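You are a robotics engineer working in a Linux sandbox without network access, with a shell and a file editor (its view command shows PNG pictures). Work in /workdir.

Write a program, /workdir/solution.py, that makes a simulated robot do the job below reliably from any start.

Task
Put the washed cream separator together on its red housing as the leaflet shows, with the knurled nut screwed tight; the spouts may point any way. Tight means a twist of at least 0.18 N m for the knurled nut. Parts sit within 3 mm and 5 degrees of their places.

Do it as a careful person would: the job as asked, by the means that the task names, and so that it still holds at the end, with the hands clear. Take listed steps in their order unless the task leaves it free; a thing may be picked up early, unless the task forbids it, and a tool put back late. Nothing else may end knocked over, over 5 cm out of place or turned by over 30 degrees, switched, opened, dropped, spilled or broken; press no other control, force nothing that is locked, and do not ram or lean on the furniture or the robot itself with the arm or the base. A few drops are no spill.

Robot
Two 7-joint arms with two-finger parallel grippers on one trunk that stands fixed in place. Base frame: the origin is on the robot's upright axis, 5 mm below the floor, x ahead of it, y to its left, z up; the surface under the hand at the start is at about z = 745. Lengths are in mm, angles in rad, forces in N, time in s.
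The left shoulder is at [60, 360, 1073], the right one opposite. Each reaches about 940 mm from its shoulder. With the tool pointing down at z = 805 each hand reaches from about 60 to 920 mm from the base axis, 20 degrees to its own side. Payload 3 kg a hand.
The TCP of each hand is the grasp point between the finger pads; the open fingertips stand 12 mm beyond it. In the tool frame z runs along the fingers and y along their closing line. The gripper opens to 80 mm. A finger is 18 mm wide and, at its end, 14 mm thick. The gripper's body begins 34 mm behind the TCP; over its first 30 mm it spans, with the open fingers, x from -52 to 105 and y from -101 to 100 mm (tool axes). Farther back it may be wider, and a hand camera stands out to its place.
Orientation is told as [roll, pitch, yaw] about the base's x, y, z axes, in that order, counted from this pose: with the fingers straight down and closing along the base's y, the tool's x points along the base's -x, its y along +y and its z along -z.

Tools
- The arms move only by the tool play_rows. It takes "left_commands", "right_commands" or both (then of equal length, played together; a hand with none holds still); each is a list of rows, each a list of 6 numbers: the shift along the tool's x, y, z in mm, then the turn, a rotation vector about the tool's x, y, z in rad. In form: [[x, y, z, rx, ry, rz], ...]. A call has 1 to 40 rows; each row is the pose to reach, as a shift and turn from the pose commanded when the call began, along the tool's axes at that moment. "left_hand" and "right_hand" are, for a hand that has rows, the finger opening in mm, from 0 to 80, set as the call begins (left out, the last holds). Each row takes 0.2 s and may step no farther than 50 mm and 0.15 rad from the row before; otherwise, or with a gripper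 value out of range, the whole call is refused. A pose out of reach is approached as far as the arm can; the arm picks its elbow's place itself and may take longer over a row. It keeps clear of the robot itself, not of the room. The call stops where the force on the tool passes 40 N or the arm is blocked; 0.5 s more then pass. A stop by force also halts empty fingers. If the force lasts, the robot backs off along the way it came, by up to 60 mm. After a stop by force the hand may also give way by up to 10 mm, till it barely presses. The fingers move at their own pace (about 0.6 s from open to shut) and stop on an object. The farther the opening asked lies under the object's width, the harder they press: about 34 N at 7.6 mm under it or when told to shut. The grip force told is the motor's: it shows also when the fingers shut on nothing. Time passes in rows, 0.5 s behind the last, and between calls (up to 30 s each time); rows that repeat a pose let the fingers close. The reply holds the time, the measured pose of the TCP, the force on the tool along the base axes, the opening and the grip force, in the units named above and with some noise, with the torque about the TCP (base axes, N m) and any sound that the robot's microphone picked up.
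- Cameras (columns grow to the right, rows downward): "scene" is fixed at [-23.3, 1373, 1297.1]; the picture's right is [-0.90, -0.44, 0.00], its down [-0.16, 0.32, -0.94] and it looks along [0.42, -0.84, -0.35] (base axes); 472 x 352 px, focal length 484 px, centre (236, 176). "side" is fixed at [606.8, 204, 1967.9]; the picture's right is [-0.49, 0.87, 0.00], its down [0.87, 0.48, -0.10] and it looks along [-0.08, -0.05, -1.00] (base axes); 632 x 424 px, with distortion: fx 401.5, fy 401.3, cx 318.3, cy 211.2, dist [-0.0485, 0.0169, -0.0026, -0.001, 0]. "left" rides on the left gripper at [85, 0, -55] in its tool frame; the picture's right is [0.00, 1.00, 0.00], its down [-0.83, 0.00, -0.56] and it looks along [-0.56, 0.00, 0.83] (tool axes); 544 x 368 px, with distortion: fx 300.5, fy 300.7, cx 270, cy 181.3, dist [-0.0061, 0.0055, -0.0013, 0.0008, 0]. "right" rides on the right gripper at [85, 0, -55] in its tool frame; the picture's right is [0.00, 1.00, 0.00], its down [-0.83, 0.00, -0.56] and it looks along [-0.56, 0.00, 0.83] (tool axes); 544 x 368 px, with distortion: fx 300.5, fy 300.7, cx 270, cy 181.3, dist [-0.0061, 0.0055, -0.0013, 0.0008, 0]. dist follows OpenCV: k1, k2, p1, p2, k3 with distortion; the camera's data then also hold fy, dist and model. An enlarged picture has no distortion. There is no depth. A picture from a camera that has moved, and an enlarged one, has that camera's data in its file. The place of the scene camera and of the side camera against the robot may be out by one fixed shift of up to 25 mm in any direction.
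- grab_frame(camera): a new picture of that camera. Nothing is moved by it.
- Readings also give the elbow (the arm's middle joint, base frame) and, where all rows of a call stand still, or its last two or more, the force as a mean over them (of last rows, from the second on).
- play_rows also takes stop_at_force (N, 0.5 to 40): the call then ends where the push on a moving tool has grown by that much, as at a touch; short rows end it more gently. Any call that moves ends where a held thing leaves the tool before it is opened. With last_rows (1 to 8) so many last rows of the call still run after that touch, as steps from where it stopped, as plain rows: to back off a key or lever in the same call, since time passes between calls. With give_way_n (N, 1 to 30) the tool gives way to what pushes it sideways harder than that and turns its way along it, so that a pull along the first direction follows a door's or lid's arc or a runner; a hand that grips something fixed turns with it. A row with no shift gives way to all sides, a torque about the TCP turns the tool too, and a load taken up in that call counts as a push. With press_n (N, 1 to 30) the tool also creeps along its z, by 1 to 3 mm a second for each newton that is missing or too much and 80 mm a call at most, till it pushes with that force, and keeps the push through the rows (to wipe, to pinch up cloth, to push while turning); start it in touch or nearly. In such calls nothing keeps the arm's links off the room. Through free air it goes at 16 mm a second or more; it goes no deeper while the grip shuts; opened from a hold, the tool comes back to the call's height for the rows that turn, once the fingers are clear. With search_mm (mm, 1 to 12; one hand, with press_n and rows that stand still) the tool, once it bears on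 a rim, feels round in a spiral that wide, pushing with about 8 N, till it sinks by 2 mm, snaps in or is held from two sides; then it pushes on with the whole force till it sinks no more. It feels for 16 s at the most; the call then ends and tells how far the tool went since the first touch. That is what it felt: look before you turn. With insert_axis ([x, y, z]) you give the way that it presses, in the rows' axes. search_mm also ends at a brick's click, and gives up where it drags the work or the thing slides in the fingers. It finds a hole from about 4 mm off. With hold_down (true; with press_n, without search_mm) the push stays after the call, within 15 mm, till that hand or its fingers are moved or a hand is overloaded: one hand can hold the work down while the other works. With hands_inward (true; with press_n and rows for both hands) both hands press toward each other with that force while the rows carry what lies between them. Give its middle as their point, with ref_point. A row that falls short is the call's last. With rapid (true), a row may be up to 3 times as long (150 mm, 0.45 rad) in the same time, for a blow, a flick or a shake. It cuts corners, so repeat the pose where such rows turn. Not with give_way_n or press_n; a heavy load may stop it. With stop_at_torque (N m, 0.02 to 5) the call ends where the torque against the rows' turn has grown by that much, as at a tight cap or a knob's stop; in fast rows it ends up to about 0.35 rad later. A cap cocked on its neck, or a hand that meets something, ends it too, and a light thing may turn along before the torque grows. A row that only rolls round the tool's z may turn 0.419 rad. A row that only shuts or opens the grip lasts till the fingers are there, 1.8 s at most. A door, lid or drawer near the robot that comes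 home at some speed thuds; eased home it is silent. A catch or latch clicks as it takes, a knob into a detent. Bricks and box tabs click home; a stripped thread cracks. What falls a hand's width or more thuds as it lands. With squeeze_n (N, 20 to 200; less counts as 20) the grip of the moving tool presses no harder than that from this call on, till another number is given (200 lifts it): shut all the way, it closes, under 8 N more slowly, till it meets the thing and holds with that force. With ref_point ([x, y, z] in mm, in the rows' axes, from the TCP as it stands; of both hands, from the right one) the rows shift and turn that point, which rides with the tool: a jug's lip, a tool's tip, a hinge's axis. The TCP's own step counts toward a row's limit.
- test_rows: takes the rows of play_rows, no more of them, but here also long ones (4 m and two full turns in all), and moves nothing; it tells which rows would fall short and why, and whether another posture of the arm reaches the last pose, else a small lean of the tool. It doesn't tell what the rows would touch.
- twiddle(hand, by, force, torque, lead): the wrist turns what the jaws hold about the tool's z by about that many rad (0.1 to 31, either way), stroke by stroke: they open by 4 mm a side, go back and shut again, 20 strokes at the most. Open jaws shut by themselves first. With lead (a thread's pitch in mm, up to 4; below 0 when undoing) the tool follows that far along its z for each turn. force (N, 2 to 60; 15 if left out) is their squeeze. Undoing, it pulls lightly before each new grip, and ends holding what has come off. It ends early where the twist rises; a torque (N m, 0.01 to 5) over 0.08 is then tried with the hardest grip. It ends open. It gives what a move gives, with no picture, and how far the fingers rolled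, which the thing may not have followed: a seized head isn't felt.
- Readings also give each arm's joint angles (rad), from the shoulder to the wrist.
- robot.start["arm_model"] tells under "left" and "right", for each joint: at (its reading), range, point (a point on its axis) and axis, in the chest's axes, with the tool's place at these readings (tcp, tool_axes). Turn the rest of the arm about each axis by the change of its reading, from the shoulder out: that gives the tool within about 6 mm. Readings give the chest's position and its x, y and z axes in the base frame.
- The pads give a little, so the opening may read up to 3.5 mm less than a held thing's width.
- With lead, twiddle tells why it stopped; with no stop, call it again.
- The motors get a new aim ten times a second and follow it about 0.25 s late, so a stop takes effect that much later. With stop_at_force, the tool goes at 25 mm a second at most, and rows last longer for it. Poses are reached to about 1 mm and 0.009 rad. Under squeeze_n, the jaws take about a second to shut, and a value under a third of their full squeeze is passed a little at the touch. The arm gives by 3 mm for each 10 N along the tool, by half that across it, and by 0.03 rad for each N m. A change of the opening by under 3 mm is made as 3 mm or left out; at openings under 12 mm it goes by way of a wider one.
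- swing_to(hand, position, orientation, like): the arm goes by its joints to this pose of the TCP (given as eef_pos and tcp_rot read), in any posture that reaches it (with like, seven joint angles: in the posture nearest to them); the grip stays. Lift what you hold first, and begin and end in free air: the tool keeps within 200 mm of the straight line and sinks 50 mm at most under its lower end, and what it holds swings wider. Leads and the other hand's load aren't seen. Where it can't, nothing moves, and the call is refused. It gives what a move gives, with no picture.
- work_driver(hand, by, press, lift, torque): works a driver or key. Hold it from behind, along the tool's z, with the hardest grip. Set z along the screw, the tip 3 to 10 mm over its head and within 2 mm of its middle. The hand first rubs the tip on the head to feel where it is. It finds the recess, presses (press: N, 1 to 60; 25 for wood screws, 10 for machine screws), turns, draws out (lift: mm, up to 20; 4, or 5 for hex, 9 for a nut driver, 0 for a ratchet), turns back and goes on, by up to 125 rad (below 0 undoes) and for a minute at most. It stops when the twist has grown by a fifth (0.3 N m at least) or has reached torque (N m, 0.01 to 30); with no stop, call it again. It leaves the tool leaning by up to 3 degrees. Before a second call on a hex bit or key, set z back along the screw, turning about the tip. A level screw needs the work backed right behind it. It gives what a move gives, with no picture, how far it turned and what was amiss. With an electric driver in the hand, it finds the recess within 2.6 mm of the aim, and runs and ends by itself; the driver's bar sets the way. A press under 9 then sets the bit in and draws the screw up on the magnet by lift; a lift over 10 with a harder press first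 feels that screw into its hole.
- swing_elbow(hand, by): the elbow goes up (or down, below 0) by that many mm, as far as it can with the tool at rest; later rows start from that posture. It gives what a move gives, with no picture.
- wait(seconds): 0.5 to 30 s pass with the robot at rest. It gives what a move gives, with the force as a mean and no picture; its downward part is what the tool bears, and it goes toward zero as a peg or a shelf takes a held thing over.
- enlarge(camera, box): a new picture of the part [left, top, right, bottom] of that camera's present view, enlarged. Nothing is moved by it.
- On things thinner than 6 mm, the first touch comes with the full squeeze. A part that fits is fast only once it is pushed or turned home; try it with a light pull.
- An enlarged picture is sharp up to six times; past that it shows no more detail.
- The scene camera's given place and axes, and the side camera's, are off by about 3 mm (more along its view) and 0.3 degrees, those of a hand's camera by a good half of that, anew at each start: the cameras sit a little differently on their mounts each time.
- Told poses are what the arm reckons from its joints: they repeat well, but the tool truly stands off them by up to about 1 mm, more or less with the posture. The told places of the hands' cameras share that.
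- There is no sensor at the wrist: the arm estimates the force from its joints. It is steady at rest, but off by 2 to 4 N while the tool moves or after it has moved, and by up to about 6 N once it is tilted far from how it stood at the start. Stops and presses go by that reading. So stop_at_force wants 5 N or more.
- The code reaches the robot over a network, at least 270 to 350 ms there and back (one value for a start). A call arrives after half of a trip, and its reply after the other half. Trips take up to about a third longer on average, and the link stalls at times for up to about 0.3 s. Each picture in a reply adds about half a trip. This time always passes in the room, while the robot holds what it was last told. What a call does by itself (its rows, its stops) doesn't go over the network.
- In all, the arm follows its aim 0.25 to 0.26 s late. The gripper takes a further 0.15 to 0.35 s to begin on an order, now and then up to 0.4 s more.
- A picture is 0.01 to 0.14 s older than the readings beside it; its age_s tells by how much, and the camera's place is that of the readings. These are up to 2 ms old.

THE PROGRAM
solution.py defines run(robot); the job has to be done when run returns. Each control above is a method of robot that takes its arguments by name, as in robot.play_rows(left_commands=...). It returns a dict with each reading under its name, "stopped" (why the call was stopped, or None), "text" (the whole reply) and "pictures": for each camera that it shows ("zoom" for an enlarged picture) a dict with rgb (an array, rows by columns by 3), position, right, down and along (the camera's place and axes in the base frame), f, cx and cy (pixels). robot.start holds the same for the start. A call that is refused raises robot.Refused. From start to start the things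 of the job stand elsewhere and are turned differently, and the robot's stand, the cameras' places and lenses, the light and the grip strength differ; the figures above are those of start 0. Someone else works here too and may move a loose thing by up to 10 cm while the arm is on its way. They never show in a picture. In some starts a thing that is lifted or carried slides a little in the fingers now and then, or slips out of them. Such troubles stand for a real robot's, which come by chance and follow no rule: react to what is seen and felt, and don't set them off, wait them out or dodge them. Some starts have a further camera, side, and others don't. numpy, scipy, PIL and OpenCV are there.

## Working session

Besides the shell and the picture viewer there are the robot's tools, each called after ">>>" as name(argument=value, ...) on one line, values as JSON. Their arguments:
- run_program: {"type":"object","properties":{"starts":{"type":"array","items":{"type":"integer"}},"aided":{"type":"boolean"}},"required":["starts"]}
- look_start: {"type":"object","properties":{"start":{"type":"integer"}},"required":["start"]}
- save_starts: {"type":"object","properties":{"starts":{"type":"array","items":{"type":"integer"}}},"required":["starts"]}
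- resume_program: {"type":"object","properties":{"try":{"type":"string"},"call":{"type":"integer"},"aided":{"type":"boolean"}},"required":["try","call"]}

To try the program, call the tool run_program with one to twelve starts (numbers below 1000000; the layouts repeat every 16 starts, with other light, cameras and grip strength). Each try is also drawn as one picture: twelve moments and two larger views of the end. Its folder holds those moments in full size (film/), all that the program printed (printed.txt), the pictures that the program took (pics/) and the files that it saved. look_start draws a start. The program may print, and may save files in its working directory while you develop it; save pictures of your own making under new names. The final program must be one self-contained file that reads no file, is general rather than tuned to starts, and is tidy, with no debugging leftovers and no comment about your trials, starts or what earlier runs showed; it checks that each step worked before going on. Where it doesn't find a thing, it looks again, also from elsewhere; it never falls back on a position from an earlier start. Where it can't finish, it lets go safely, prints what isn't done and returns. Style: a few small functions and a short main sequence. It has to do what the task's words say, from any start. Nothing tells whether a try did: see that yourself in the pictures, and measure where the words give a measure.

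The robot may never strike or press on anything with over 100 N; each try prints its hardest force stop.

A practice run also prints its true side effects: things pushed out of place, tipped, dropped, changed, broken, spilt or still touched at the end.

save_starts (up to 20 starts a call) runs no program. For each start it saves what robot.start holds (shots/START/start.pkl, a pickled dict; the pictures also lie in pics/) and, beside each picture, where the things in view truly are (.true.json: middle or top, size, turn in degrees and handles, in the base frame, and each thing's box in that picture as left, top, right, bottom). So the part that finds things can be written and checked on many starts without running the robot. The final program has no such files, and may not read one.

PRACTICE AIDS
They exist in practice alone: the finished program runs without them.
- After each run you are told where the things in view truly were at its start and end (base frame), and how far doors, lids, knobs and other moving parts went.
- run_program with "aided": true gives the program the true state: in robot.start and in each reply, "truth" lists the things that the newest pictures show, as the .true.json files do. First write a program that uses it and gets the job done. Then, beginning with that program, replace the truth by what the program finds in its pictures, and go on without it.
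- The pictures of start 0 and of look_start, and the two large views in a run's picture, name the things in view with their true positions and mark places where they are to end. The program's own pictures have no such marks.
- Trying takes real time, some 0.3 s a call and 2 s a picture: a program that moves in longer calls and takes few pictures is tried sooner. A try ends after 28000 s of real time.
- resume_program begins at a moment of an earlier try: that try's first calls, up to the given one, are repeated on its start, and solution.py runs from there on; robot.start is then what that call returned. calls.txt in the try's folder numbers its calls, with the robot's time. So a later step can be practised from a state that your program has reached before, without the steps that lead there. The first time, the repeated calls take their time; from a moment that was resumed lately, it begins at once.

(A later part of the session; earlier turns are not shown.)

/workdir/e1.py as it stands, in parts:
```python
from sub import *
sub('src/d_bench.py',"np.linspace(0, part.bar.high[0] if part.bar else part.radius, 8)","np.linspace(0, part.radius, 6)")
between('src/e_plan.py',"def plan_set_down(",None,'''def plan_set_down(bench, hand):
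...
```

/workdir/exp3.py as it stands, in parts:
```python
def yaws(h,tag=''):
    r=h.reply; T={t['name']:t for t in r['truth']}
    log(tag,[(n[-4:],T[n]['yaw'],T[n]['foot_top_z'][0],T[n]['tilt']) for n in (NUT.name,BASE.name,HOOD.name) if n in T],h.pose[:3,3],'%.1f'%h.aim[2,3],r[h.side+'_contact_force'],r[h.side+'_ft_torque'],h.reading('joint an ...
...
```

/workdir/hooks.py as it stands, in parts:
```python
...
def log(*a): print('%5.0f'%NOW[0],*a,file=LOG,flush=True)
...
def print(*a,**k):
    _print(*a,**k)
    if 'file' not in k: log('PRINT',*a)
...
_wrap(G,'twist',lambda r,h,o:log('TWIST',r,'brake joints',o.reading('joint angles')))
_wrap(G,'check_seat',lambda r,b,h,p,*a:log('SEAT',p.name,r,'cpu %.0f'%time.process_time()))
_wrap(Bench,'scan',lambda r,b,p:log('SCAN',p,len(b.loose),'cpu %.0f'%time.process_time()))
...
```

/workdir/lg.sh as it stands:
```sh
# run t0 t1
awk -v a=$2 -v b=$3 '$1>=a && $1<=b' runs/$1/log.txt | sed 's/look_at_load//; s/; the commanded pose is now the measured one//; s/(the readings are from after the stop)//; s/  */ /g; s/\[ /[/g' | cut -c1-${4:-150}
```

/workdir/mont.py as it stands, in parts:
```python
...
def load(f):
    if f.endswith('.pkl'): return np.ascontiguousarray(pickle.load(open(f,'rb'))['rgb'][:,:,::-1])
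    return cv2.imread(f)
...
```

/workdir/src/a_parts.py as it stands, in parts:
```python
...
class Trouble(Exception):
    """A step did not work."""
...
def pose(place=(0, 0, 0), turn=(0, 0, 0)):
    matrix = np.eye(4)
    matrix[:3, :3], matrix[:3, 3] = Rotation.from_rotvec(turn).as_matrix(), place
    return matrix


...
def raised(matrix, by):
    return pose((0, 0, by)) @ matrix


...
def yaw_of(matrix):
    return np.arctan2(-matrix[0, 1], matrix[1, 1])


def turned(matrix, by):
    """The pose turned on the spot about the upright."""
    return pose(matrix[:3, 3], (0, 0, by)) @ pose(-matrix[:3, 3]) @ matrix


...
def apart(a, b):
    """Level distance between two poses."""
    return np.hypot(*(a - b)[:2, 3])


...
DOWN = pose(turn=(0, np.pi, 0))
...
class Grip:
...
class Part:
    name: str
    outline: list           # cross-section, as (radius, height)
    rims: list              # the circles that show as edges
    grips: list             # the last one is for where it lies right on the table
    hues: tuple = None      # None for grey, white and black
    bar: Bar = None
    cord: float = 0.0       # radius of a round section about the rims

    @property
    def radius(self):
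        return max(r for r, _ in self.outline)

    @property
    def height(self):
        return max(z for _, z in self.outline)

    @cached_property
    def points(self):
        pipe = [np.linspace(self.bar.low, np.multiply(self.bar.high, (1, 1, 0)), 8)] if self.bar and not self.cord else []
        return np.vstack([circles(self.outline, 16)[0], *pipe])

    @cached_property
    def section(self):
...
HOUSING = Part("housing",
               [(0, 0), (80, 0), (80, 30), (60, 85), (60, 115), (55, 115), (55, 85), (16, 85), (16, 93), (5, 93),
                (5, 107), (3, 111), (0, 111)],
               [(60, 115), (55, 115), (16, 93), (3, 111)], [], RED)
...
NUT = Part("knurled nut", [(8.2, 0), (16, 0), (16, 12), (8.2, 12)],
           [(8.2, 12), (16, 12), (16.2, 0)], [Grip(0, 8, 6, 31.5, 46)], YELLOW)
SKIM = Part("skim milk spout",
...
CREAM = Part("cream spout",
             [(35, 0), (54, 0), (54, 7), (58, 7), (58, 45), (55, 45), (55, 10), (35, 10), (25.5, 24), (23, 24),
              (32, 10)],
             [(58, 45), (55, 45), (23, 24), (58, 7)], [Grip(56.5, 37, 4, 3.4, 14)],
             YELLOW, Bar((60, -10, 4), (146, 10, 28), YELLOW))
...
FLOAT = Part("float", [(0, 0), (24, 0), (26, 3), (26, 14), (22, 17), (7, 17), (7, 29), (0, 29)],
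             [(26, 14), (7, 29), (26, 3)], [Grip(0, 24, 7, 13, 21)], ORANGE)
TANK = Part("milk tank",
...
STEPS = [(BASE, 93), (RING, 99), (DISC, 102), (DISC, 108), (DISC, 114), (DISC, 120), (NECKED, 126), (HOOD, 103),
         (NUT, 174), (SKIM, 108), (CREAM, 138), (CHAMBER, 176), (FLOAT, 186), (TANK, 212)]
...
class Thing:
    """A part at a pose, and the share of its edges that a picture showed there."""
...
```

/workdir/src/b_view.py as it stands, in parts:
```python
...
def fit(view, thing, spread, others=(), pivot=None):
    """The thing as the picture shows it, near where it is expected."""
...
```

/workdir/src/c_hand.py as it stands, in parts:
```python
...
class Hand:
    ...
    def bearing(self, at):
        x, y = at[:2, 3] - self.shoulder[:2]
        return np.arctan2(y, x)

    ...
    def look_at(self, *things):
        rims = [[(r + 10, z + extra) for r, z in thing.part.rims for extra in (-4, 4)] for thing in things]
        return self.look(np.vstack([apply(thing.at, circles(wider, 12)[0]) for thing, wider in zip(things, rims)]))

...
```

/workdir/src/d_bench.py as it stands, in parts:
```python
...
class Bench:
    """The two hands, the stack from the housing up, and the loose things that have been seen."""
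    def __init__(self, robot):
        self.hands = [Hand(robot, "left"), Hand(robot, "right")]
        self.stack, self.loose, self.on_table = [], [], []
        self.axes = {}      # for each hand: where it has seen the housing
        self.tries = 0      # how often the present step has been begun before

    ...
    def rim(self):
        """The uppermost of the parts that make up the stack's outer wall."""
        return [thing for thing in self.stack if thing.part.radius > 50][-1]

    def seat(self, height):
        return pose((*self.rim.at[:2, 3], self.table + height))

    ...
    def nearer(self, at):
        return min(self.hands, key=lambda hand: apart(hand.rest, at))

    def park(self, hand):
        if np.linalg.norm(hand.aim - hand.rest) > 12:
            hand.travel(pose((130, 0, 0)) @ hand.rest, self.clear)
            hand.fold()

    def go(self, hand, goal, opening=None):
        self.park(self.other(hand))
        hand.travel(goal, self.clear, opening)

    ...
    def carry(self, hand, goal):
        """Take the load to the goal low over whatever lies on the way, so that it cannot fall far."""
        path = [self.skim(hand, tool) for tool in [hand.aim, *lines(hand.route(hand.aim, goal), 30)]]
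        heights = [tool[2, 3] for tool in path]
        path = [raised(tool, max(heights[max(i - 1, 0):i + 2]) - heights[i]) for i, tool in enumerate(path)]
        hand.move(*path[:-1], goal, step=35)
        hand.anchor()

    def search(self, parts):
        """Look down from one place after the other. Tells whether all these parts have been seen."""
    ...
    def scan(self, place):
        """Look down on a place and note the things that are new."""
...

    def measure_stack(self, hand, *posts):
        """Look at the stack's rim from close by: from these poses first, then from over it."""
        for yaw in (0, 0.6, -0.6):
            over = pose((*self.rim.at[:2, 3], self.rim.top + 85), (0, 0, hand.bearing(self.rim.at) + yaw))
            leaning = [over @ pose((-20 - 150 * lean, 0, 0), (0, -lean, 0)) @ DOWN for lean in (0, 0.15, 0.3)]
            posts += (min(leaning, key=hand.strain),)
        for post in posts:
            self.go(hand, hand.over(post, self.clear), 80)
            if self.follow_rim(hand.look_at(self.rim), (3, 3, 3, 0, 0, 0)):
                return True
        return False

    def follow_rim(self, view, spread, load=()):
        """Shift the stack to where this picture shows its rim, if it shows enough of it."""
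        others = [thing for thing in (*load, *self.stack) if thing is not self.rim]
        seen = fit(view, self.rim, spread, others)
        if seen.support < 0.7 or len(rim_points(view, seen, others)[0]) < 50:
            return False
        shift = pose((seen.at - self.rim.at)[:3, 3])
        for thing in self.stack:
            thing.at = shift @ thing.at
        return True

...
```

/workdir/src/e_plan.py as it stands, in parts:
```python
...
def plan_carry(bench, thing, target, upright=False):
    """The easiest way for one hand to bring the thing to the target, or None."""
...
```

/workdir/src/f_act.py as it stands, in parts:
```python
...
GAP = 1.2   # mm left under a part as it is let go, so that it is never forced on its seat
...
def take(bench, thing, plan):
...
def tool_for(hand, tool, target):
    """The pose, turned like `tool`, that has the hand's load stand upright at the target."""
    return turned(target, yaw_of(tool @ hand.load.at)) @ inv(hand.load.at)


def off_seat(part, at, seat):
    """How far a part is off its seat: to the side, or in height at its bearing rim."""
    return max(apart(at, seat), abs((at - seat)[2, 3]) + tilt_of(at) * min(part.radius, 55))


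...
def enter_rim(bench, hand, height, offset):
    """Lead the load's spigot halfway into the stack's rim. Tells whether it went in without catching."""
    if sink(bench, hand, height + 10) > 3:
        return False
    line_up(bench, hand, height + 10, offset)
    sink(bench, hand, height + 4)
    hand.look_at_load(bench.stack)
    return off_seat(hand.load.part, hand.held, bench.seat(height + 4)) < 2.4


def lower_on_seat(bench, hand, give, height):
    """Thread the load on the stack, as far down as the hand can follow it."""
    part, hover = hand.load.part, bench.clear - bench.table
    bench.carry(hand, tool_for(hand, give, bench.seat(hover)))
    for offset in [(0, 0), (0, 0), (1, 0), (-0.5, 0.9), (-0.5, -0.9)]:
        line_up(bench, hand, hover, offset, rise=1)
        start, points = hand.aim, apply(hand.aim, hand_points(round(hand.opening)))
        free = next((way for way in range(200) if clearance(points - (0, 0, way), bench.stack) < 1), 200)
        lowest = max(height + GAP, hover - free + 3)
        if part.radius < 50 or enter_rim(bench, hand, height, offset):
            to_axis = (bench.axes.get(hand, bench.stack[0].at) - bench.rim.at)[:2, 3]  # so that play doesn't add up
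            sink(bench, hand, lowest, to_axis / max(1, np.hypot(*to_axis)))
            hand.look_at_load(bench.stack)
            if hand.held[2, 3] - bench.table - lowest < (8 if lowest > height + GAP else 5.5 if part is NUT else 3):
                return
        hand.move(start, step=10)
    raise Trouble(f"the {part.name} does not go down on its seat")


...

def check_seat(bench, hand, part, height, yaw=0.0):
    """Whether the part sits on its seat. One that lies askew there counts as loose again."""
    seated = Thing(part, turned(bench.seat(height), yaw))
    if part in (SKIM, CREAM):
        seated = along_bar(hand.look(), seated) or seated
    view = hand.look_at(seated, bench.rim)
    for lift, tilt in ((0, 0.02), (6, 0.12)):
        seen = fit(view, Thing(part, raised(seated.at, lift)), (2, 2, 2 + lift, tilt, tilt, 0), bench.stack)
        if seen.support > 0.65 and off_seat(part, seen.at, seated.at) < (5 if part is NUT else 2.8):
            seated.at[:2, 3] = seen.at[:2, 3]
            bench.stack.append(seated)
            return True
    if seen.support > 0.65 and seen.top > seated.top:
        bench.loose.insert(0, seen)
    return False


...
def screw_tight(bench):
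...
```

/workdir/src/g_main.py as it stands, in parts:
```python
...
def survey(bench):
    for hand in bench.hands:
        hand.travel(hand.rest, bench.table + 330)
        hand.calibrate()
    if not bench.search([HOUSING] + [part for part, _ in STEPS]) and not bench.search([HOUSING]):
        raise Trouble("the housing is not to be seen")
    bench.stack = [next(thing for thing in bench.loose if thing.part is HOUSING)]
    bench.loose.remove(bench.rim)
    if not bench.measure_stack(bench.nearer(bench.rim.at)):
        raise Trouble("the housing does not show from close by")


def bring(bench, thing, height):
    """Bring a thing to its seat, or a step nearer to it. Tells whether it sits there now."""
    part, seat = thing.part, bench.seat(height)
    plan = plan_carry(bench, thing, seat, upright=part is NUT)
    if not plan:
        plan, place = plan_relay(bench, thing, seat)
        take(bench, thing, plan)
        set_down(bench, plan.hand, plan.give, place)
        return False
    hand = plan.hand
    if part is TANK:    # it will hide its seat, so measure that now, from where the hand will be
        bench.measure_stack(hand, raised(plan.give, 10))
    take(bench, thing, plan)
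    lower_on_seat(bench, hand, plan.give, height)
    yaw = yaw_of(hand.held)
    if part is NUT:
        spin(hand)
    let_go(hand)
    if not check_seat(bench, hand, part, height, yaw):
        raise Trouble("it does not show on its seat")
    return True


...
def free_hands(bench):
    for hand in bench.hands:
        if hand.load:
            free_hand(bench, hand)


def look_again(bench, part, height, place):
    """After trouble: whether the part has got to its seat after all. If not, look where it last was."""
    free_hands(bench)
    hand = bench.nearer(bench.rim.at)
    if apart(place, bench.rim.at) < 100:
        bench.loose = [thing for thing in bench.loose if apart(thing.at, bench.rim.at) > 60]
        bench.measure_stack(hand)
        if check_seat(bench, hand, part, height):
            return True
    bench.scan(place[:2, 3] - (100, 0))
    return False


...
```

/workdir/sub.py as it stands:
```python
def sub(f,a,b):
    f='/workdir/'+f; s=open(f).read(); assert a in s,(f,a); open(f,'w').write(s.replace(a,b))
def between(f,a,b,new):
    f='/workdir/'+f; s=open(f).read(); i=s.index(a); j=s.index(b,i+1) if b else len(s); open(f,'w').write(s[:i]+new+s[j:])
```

```bash
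cd /workdir && sh lg.sh 024_start34 795 935 120 | grep "feel\|ENTER\|lower_on\|enter_rim\|PRINT" | head -34; echo; sh lg.sh 024_start36 745 775 200; echo; t=$(grep -m1 "PRINT float" runs/024_start33/log.txt | awk '{print $1}'); sh lg.sh 024_start33 $((t-22)) $((t+12)) 220 | grep "PLAN\|TROUBLE"
```

```text
 811 feel left 0.5 [-0.7 -0.3 0.5] [-1. -1.3 0.1]
 820 feel left 0.8 [-0.2 -0.4 1.2] [-2.3 -0.1 1.9]
 820 v106 <enter_rim cream spout [676.7 93.4 887.8] tilt 0.8 d [-0.1 -0.4 0.7] q 0.99 op 3.2
 820 ENTER cream spout False 2.6
 833 feel left -0.4 [-0.6 -0.6 0.4] [-0.6 -0.3 1. ]
 841 feel left 0.6 [-0.1 0.2 1.2] [-0.5 -1.2 0.2]
 841 v109 <enter_rim cream spout [676.4 93.9 888.3] tilt 0.6 d [0.2 -0.3 0.4] q 1.00 op 3.2
 841 ENTER cream spout True 1.9
 844 feel left 1.1 [-0.5 -1. 2.1] [0.7 -2.3 3.4]
 844 v110 <lower_on_seat cream spout [675.7 92.9 886.2] tilt 1.6 d [-0.2 -0.6 0.8] q 0.97 op 3.2
 849 PRINT cream spout: it does not show on its seat
 876 feel left 0.2 [0.4 -0.3 0.4] [-0.2 -1. 1.8]
 894 feel left 0.2 [-0.1 -0.9 0.2] [-1.1 -0.8 1.1]
 898 feel left 1.2 [-0.1 -0.3 1.4] [0.7 -0.6 2.4]
 898 v121 <enter_rim cream spout [675.6 94.2 888.6] tilt 0.8 d [-0.2 -0.2 0.4] q 0.99 op 3.6
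 898 ENTER cream spout False 2.4
 908 feel left -0.1 [-0.4 -0.4 -0.1] [-1.5 -1.7 1.7]
 916 feel left 1.3 [-0.1 -0.5 1.3] [-0.6 -1.3 3.6]
 916 v124 <enter_rim cream spout [675.6 94.2 888.7] tilt 0.7 d [-0.2 -0.1 0.3] q 0.98 op 3.6
 916 ENTER cream spout False 2.6
 929 feel left 0.1 [-0.3 -0.3 -0.6] [-0.3 -0.4 0.1]
 934 feel left 3.3 [0.5 -0.5 3. ] [-2.8 1. 6.4]
 934 v127 <enter_rim cream spout [679. 93.8 889.2] tilt 0.8 d [-0.2 -0.2 0.4] q 0.98 op 3.6
 934 ENTER cream spout False 4.7

 748 v96 approach<take float [345. 365.7 749.7] tilt 0.0 d [-0.1 0. 0.2] q 0.94 op 20.6
 756 feel left 0.3 [-0.6 0.4 -0.1] [-1.5 -2. -1. ]
 760 TROUBLE left stopped in row 1 (left hand): the force on the tool passed its limit at 42 N [346.1 365.8 780.7] goal [346.6 365.3 780. ] [-2.4 -0.8 -0.9] 12.8 [-0. 0.1 0. 2.9 -0. 0.3 0. ]
 762 feel left 0.0 [0.6 0.5 0.1] [-2.5 -1. 3. ]
 762 TROUBLE left stopped in row 3 (left hand): the force on the tool passed its limit at 55 N [346.9 365.7 780.3] goal [346.6 365.3 780. ] [-1.2 -1.3 -2. ] 20.6 [-0. 0.1 0. 2.9 -0. 0.3 0. ]
 762 PRINT float: stopped in row 3 (left hand): the force on the tool passed its limit at 55 N 
 770 v97 scan<look_again float [346.2 365.9 749.3] tilt 0.0 d [0.6 0.7 -0.9] q 0.99 op 79.7
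 770 SCAN [246.9 365.7] 2 cpu 55
 770 PLAN float [346.2 365.9] ('left', 'cost 0.99', 'rolls 0.00 0.00', 'lean 0.20')
 774 v98 approach<take float [345.8 365.5 749.7] tilt 0.0 d [-0.4 -0.4 0.4] q 0.96 op 20.7

 812 PLAN float [301.5 478.6] ('left', 'cost 1.56', 'rolls -0.25 0.00', 'lean 0.10')
 818 TROUBLE left the left hand fell short [301.5 479.6 802.4] goal [302.3 478.7 789.5] [-1.7 -1.7 1.1] 21.0 [0.9 -0.1 -1.5 3. -0.4 0.2 0. ]
 826 PLAN float [301.4 479.3] ('left', 'cost 1.65', 'rolls -0.50 0.00', 'lean 0.20')
```

```bash
cd /workdir && awk '$2>=748 && $2<=762' runs/024_start34/calls.txt | tr '\n' ';'; cat > solution.py <<'EOF'
def show(robot, tag):
    r = robot.grab_frame(camera="right")
    print(tag, [(t['name'][:5], t['centre'], t['yaw'], t['tilt']) for t in r.get('truth', []) if 'spout' in t['name']])
def run(robot):
    show(robot, 'held')
    r = robot.play_rows(right_commands=[[0]*6]*3, right_hand=14); print(r['text'][:400])
    show(robot, 'open')
    r = robot.play_rows(right_commands=[[0,0,-z,0,0,0] for z in (5,15,21,30,45,60)])
    show(robot, 'up')
EOF
```

```text
407 748.1 s play_rows;408 749.4 s play_rows;409 751.3 s play_rows;410 751.8 s enlarge;411 753.8 s play_rows;412 754.2 s enlarge;413 756.3 s play_rows;414 758.6 s play_rows;415 759.0 s enlarge;416 759.5 s enlarge;
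```

>>> resume_program(try="024_start34", call=412, aided=true)

```text
start 34: the program ran to its end; ended at 761 s after 5 calls; force stops 0; side effects: none; picture: runs/025_start34/film.png
truly, at the start (base frame, mm): bowl base middle [503.0, 69.0, 785.0], turned -79.0 degrees; rubber ring middle [869.0, 189.0, 756.0], turned -71.0 degrees; cone disc middle [541.0, -50.0, 752.0], turned 166.0 degrees; cone disc middle [588.0, -463.0, 752.0], turned -43.0 degrees; cone disc middle [502.0, -234.0, 752.0], turned 172.0 degrees; cone disc middle [555.0, -322.0, 752.0], turned -77.0 degrees; necked disc middle [620.0, -160.0, 759.0], turned -143.0 degrees; bowl hood middle [476.0, 429.0, 774.0], turned -35.0 degrees; skim milk spout middle [795.0, -111.0, 761.0], turned -63.0 degrees; cream spout middle [735.0, -373.0, 765.0], turned -102.0 degrees; float chamber middle [596.0, 266.0, 764.0], turned -111.0 degrees; float middle [433.0, 189.0, 757.0], turned -23.0 degrees; milk tank middle [809.0, 481.0, 801.0], turned -82.0 degrees; knurled nut middle [656.0, -33.0, 748.0], turned 35.0 degrees; ring rest middle [869.0, 189.0, 748.0], turned 19.0 degrees
truly, at the end (base frame, mm): bowl base middle [677.0, 95.0, 878.0], turned -175.0 degrees; rubber ring middle [676.0, 95.0, 843.0], turned 126.0 degrees; cone disc middle [677.0, 95.0, 854.0], turned 74.0 degrees; cone disc middle [677.0, 95.0, 872.0], turned -101.0 degrees; cone disc middle [677.0, 95.0, 860.0], turned 87.0 degrees; cone disc middle [677.0, 95.0, 866.0], turned -150.0 degrees; necked disc middle [677.0, 95.0, 885.0], turned 128.0 degrees; bowl hood middle [677.0, 95.0, 877.0], turned -177.0 degrees; skim milk spout middle [713.0, 71.0, 869.0], turned -35.0 degrees; cream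 spout middle [693.0, 55.0, 903.0], turned -68.0 degrees; float chamber middle [596.0, 266.0, 764.0], turned -111.0 degrees; float middle [433.0, 189.0, 757.0], turned -23.0 degrees; milk tank middle [809.0, 481.0, 801.0], turned -82.0 degrees; knurled nut middle [677.0, 95.0, 914.0], turned -85.0 degrees; ring rest middle [869.0, 189.0, 748.0], turned 19.0 degrees
held [('skim ', [713.0, 70.0, 869.0], -35.0, 0), ('cream', [693.0, 55.0, 904.0], -69.0, 0)]
time_s: 756.9
left_eef_pos: [380.1, 399.8, 1143.1]
left_tcp_rot: [0.0, 0.002, 0.0]
left_contact_force: [0.8, -0.6, -1.1]
left_mean force: [0.82, -0.6, -1.08]
left_ft_torque: [0.06, -0.19, 0.12]
left_opening: 41.8
left_finger_force: 0.1
left_joint angles: [-0.042, -0.761, -0.065, 2.564, -0.047, 1.339, -0.077]
left_elbow: [-98.9, 358.8, 1358.0]
right_eef_pos: [633.8, 131.1, 922.5]
right_tcp_rot: [-0
open [('skim ', [713.0, 71.0, 869.0], -35.0, 0), ('cream', [693.0, 55.0, 903.0], -68.0, 0)]
up [('skim ', [713.0, 71.0, 869.0], -35.0, 0), ('cream', [693.0, 55.0, 903.0], -68.0, 0)]
```

```bash
cd /workdir && cat > solution.py <<'EOF'
import numpy as np
last=[None]
def show(robot, tag):
    r = robot.grab_frame(camera="right")
    s=[(t['centre'], t['yaw'], t['tilt']) for t in r.get('truth', []) if 'spout' in t['name']]
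    v=np.array([[*c,y,t] for c,y,t in s])
    if last[0] is None or v.shape!=last[0].shape or np.abs(v-last[0]).max()>2: print(tag,s)
    last[0]=v
    return v[:,4].max()>3
def run(robot):
    P=lambda zs,**k:robot.play_rows(right_commands=[[0,0,-z,0,0,0] for z in zs],**k)
    for i in range(30):
        if show(robot, f'{i} held'): break
        r=P([0]*3, right_hand=14)
        if r['stopped'] or 'sound' in r['text']: print(i,r['stopped'],r['text'][-200:])
        if show(robot, f'{i} open'): break
        P([5,16,21,28,41,54,61])
        if show(robot, f'{i} up'): break
        P([40,20,10,3,-1.3,-1.3]); P([0]*3,right_hand=0); r=P([1,2,3,3,2,1.3])
        if r['stopped']: print(i,r['stopped'])
    print('cycles',i,r['right_eef_pos'])
EOF
```

```text
(no output)
```

>>> resume_program(try="024_start34", call=412, aided=true)

```text
start 34: the program ran to its end; ended at 1060 s after 240 calls; force stops 0; side effects: none; picture: runs/026_start34/film.png
truly, at the start (base frame, mm): bowl base middle [503.0, 69.0, 785.0], turned -79.0 degrees; rubber ring middle [869.0, 189.0, 756.0], turned -71.0 degrees; cone disc middle [541.0, -50.0, 752.0], turned 166.0 degrees; cone disc middle [588.0, -463.0, 752.0], turned -43.0 degrees; cone disc middle [502.0, -234.0, 752.0], turned 172.0 degrees; cone disc middle [555.0, -322.0, 752.0], turned -77.0 degrees; necked disc middle [620.0, -160.0, 759.0], turned -143.0 degrees; bowl hood middle [476.0, 429.0, 774.0], turned -35.0 degrees; skim milk spout middle [795.0, -111.0, 761.0], turned -63.0 degrees; cream spout middle [735.0, -373.0, 765.0], turned -102.0 degrees; float chamber middle [596.0, 266.0, 764.0], turned -111.0 degrees; float middle [433.0, 189.0, 757.0], turned -23.0 degrees; milk tank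 middle [809.0, 481.0, 801.0], turned -82.0 degrees; knurled nut middle [656.0, -33.0, 748.0], turned 35.0 degrees; ring rest middle [869.0, 189.0, 748.0], turned 19.0 degrees
truly, at the end (base frame, mm): bowl base middle [677.0, 95.0, 878.0], turned -175.0 degrees; bowl hood middle [677.0, 95.0, 877.0], turned -177.0 degrees; skim milk spout middle [713.0, 71.0, 869.0], turned -35.0 degrees; cream spout middle [693.0, 55.0, 903.0], turned -68.0 degrees; float chamber middle [596.0, 266.0, 764.0], turned -111.0 degrees; float middle [433.0, 189.0, 757.0], turned -23.0 degrees; milk tank middle [809.0, 481.0, 801.0], turned -82.0 degrees; knurled nut middle [677.0, 95.0, 914.0], turned -85.0 degrees
0 held [([713.0, 70.0, 869.0], -35.0, 0), ([693.0, 55.0, 904.0], -69.0, 0)]
cycles 29 [579.6, 87.8, 1287.5]
```

```bash
cd /workdir && sed -i 's/P(\[40,20,10,3,-1.3,-1.3\])/P([-20,-38,-48,-56,-62.3,-62.3])/' solution.py
```

```text
(no output)
```

>>> resume_program(try="024_start34", call=412, aided=true)

```text
start 34: the program ran to its end; ended at 780 s after 17 calls; force stops 0; side effects: sep cream spout is still touched; picture: runs/027_start34/film.png
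truly, at the start (base frame, mm): bowl base middle [503.0, 69.0, 785.0], turned -79.0 degrees; rubber ring middle [869.0, 189.0, 756.0], turned -71.0 degrees; cone disc middle [541.0, -50.0, 752.0], turned 166.0 degrees; cone disc middle [588.0, -463.0, 752.0], turned -43.0 degrees; cone disc middle [502.0, -234.0, 752.0], turned 172.0 degrees; cone disc middle [555.0, -322.0, 752.0], turned -77.0 degrees; necked disc middle [620.0, -160.0, 759.0], turned -143.0 degrees; bowl hood middle [476.0, 429.0, 774.0], turned -35.0 degrees; skim milk spout middle [795.0, -111.0, 761.0], turned -63.0 degrees; cream spout middle [735.0, -373.0, 765.0], turned -102.0 degrees; float chamber middle [596.0, 266.0, 764.0], turned -111.0 degrees; float middle [433.0, 189.0, 757.0], turned -23.0 degrees; milk tank middle [809.0, 481.0, 801.0], turned -82.0 degrees; knurled nut middle [656.0, -33.0, 748.0], turned 35.0 degrees; ring rest middle [869.0, 189.0, 748.0], turned 19.0 degrees
truly, at the end (base frame, mm): bowl base middle [676.0, 96.0, 878.0], turned -164.0 degrees; bowl hood middle [676.0, 96.0, 877.0], turned -166.0 degrees; skim milk spout middle [717.0, 79.0, 874.0], turned -27.0 degrees; cream spout middle [697.0, 57.0, 910.0], turned -63.0 degrees; float chamber middle [596.0, 266.0, 764.0], turned -111.0 degrees; float middle [433.0, 189.0, 757.0], turned -23.0 degrees; milk tank middle [809.0, 481.0, 801.0], turned -82.0 degrees; knurled nut middle [676.0, 96.0, 914.0], turned -74.0 degrees; ring rest middle [869.0, 189.0, 748.0], turned 19.0 degrees
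0 held [([713.0, 70.0, 869.0], -35.0, 0), ([693.0, 55.0, 904.0], -69.0, 0)]
2 held [([717.0, 79.0, 874.0], -27.0, 5), ([697.0, 57.0, 910.0], -63.0, 7)]
cycles 2 [633.1, 130.5, 922.2]
```

```bash
cd /workdir && cat > e2.py <<'EOF'
from sub import *
sub('src/a_parts.py','Grip(0, 24, 7, 13, 21)','Grip(0, 25, 7.8, 13, 21)')
sub('src/a_parts.py','Grip(0, 8, 6, 31.5, 46)','Grip(0, 9, 6.5, 31.5, 46)')
sub('src/d_bench.py','''        self.tries = 0 ''','''        self.yaws = {}      # for each part: which way it was turned over the stack
        self.tries = 0 ''')
sub('src/d_bench.py','''    @property
    def table(self):''','''    @property
    def steps(self):
        """The steps that are still to be done."""
        return STEPS[len(self.stack[1:]):]

    @property
    def table(self):''')
between('src/d_bench.py','    def measure_stack','    def follow_rim','''    def round_stack(self, hand, *posts):
        """Take the hand to one pose after the other that looks on the next seat, beginning with these."""
        part, height = self.steps[0]
        for yaw in (0, 0.6, -0.6):
            over = turned(self.seat(height + part.height + 85), hand.bearing(self.rim.at) + yaw)
            leaning = [over @ pose((-20 - 150 * lean, 0, 0), (0, -lean, 0)) @ DOWN for lean in (0, 0.15, 0.3)]
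            posts += (min(leaning, key=hand.strain),)
        for post in posts:
            self.go(hand, hand.over(post, self.clear), 80)
            yield post

    def measure_stack(self, hand, *posts):
        if not any(self.follow_rim(hand.look_at(self.rim), (3, 3, 3, 0, 0, 0)) for _ in self.round_stack(hand, *posts)):
            raise Trouble(f"the {self.rim.part.name} does not show from close by")

''')
sub('src/f_act.py','''    bench.carry(hand, tool_for(hand, give, bench.seat(hover)))
''','''    bench.yaws[part] = yaw_of(give @ hand.load.at)
    bench.carry(hand, tool_for(hand, give, bench.seat(hover)))
''')
between('src/f_act.py','def check_seat','# -----','''def check_seat(bench, hand):
    """Look for the next part on its seat. Gives it, also if it lies askew; one that sits well joins the stack."""
    part, height = bench.steps[0]
    seated = Thing(part, turned(bench.seat(height), bench.yaws.get(part, 0)))
    view = hand.look_at(seated, bench.rim)
    for lift, shift, tilt in ((0, 1.5, 0.02), (6, 4, 0.12), (12, 8, 0.2)):
        guess = Thing(part, raised(seated.at, lift))
        seen = fit(view, guess, (shift, shift, 2 + lift, tilt, tilt, 0), bench.stack, pivot=(0, 0, 0))
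        if seen.support > 0.65 and off_seat(part, seen.at, seated.at) < {NUT: 5, FLOAT: 3.5}.get(part, 2.8):
            seated.at[:2, 3] = seen.at[:2, 3]
            bench.stack.append(seated)
            return seated
        if seen.support > 0.65 and seen.top > seated.top and lift:
            return seen
    return None


''')
between('src/g_main.py','    if not bench.measure_stack(','def bring','''    bench.measure_stack(bench.nearer(bench.rim.at))


''')
sub('src/g_main.py','''    yaw = yaw_of(hand.held)
''','')
sub('src/g_main.py','''    if not check_seat(bench, hand, part, height, yaw):
        raise Trouble("it does not show on its seat")
    return True
''','''    if check_seat(bench, hand) not in bench.stack:
        raise Trouble("it does not show on its seat")
''')
sub('src/g_main.py',''' Tells whether it sits there now."""''','"""')
sub('src/g_main.py','''place)
        return False
''','''place)
        return
''')
between('src/g_main.py','def look_again',None,'''def clear_stack(bench, hand):
    """Find what sits well on the stack, and lay on the table what is askew, from the top down."""
    bench.loose = [thing for thing in bench.loose if apart(thing.at, bench.rim.at) > 60]
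    while True:
        seen = next(filter(None, (check_seat(bench, hand) for _ in bench.round_stack(hand))), None)
        if seen in bench.stack:
            return
        if seen:
            plan = plan_carry(bench, seen, seen.at)
            if not plan:
                raise Trouble(f"the {seen.part.name} lies askew, out of reach")
            bench.loose.append(seen)
            take(bench, seen, plan)
            free_hands(bench)
        if bench.rim.part is HOUSING:
            return
        bench.stack.pop()


def look_again(bench, hand, place):
    """After trouble at a place: free the hands and see how things stand there."""
    free_hands(bench)
    if apart(place, bench.rim.at) < 170:
        clear_stack(bench, hand)
    if bench.steps:
        bench.scan(place[:2, 3] - (100, 0))


def install(bench):
    """Try the next step till the stack has grown by its part, or has had to be taken down further."""
    (part, height), level, mishap = bench.steps[0], len(bench.stack), None
    for bench.tries in range(10):
        try:
            if mishap:
                look_again(bench, *mishap)
                mishap = None
            if len(bench.stack) == level:
                if not bench.search([part]):
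                    break
                things = [thing for thing in bench.loose if thing.part is part]
                bring(bench, min(things, key=lambda thing: apart(thing.at, bench.rim.at)), height)
            if len(bench.stack) != level:
                return
        except Trouble as trouble:
            print(f"{part.name}: {trouble}")
            hand = max(bench.hands, key=lambda hand: hand.reply["time_s"])
            mishap = mishap or (hand, hand.pose)
    raise Trouble(f"the {part.name} could not be put in its place")


def assemble(bench):
    for _ in range(3 * len(STEPS)):
        part, _ = bench.steps[0]
        install(bench)
        if part is NUT:
            screw_tight(bench)
        if not bench.steps:
            return
    raise Trouble("the parts do not stay on their seats")


def run(robot):
    bench = Bench(robot)
    try:
        survey(bench)
        assemble(bench)
        print("The separator is put together.")
    except (Trouble, robot.Refused) as trouble:
        print(f"Stopped: {trouble}. Not put on:", ", ".join(part.name for part, _ in bench.steps))
    with suppress(Trouble, robot.Refused):
        free_hands(bench)
        for hand in bench.hands:
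            bench.park(hand)
''')
sub('hooks.py',"lambda r,b,h,p,*a:log('SEAT',p.name,r,","lambda r,b,h:log('SEAT',r and r.part.name,r in b.stack,")
EOF
python e2.py; cat > stress.py <<'EOF'
# stress: put the cream spout on again and again
def assemble(bench):
    global GAP
    n=0
    for _ in range(70):
        part, _ = bench.steps[0]
        install(bench)
        if part is NUT: screw_tight(bench)
        if bench.stack[-1].part is CREAM and n<12:
            n+=1; GAP=(-0.3,1.2,2.5)[n%3]; log('CYCLE',n,GAP)
            bench.loose.append(bench.stack.pop())
        elif n>=12: GAP=1.2
        if not bench.steps: return
EOF
sh mk.sh hooks.py stress.py; python -m pyflakes src/g_main.py 2>/dev/null | grep -v undefined | head
```

```text
(no output)
```

```bash
cd /workdir && ls && cat mk.sh && cat stress.py && cat src/g_main.py
```

```text
base.py
dev.py
e1.py
e2.py
exp1.py
exp2.py
exp3.py
exp4.py
exp5.py
exp6.py
exp7.py
exp8.py
exp_common.py
exp_state.py
hooks.py
lg.sh
meas.py
meas2.py
meas3.py
mk.sh
mont.py
o0
o1
old
pics
refine.py
runs
shots
sm.sh
solution.py
src
st1.py
st2.py
start0
stress.py
sub.py
sv.py
t1.py
t2.py
t3.py
t4.py
t5.py
t6.py
t7.py
t8.py
truth.py
cat src/[a-y]_*.py "$@" > solution.py
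# stress: put the cream spout on again and again
def assemble(bench):
    global GAP
    n=0
    for _ in range(70):
        part, _ = bench.steps[0]
        install(bench)
        if part is NUT: screw_tight(bench)
        if bench.stack[-1].part is CREAM and n<12:
            n+=1; GAP=(-0.3,1.2,2.5)[n%3]; log('CYCLE',n,GAP)
            bench.loose.append(bench.stack.pop())
        elif n>=12: GAP=1.2
        if not bench.steps: return
# ---------------------------------------------------------------- the job

def survey(bench):
    for hand in bench.hands:
        hand.travel(hand.rest, bench.table + 330)
        hand.calibrate()
    if not bench.search([HOUSING] + [part for part, _ in STEPS]) and not bench.search([HOUSING]):
        raise Trouble("the housing is not to be seen")
    bench.stack = [next(thing for thing in bench.loose if thing.part is HOUSING)]
    bench.loose.remove(bench.rim)
    bench.measure_stack(bench.nearer(bench.rim.at))


def bring(bench, thing, height):
    """Bring a thing to its seat, or a step nearer to it."""
    part, seat = thing.part, bench.seat(height)
    plan = plan_carry(bench, thing, seat, upright=part is NUT)
    if not plan:
        plan, place = plan_relay(bench, thing, seat)
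        take(bench, thing, plan)
        set_down(bench, plan.hand, plan.give, place)
        return
    hand = plan.hand
    if part is TANK:    # it will hide its seat, so measure that now, from where the hand will be
        bench.measure_stack(hand, raised(plan.give, 10))
    take(bench, thing, plan)
    lower_on_seat(bench, hand, plan.give, height)
    if part is NUT:
        spin(hand)
    let_go(hand)
    if check_seat(bench, hand) not in bench.stack:
        raise Trouble("it does not show on its seat")


def free_hand(bench, hand):
    """Put down what the hand still holds. Over the stack, fingers that have lost it may have shut on the shaft."""
    with suppress(Trouble):
        hand.look_at_load(bench.stack)
        set_down(bench, hand, *plan_set_down(bench, hand))
    with suppress(Trouble):
        if hand.load and hand.opening > 1.5 and apart(hand.aim, bench.rim.at) > 40:
            hand.feel(raised(hand.aim, bench.table + 12 - hand.aim[2, 3]))
    if hand.load:
        let_go(hand)


def free_hands(bench):
    for hand in bench.hands:
        if hand.load:
            free_hand(bench, hand)


def clear_stack(bench, hand):
    """Find what sits well on the stack, and lay on the table what is askew, from the top down."""
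    bench.loose = [thing for thing in bench.loose if apart(thing.at, bench.rim.at) > 60]
    while True:
        seen = next(filter(None, (check_seat(bench, hand) for _ in bench.round_stack(hand))), None)
        if seen in bench.stack:
            return
        if seen:
            plan = plan_carry(bench, seen, seen.at)
            if not plan:
                raise Trouble(f"the {seen.part.name} lies askew, out of reach")
            bench.loose.append(seen)
            take(bench, seen, plan)
            free_hands(bench)
        if bench.rim.part is HOUSING:
            return
        bench.stack.pop()


def look_again(bench, hand, place):
    """After trouble at a place: free the hands and see how things stand there."""
    free_hands(bench)
    if apart(place, bench.rim.at) < 170:
        clear_stack(bench, hand)
    if bench.steps:
        bench.scan(place[:2, 3] - (100, 0))


def install(bench):
    """Try the next step till the stack has grown by its part, or has had to be taken down further."""
    (part, height), level, mishap = bench.steps[0], len(bench.stack), None
    for bench.tries in range(10):
        try:
            if mishap:
                look_again(bench, *mishap)
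                mishap = None
            if len(bench.stack) == level:
                if not bench.search([part]):
                    break
                things = [thing for thing in bench.loose if thing.part is part]
                bring(bench, min(things, key=lambda thing: apart(thing.at, bench.rim.at)), height)
            if len(bench.stack) != level:
                return
        except Trouble as trouble:
            print(f"{part.name}: {trouble}")
            hand = max(bench.hands, key=lambda hand: hand.reply["time_s"])
            mishap = mishap or (hand, hand.pose)
    raise Trouble(f"the {part.name} could not be put in its place")


def assemble(bench):
    for _ in range(3 * len(STEPS)):
        part, _ = bench.steps[0]
        install(bench)
        if part is NUT:
            screw_tight(bench)
        if not bench.steps:
            return
    raise Trouble("the parts do not stay on their seats")


def run(robot):
    bench = Bench(robot)
    try:
        survey(bench)
        assemble(bench)
        print("The separator is put together.")
    except (Trouble, robot.Refused) as trouble:
        print(f"Stopped: {trouble}. Not put on:", ", ".join(part.name for part, _ in bench.steps))
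    with suppress(Trouble, robot.Refused):
        free_hands(bench)
        for hand in bench.hands:
            bench.park(hand)
```

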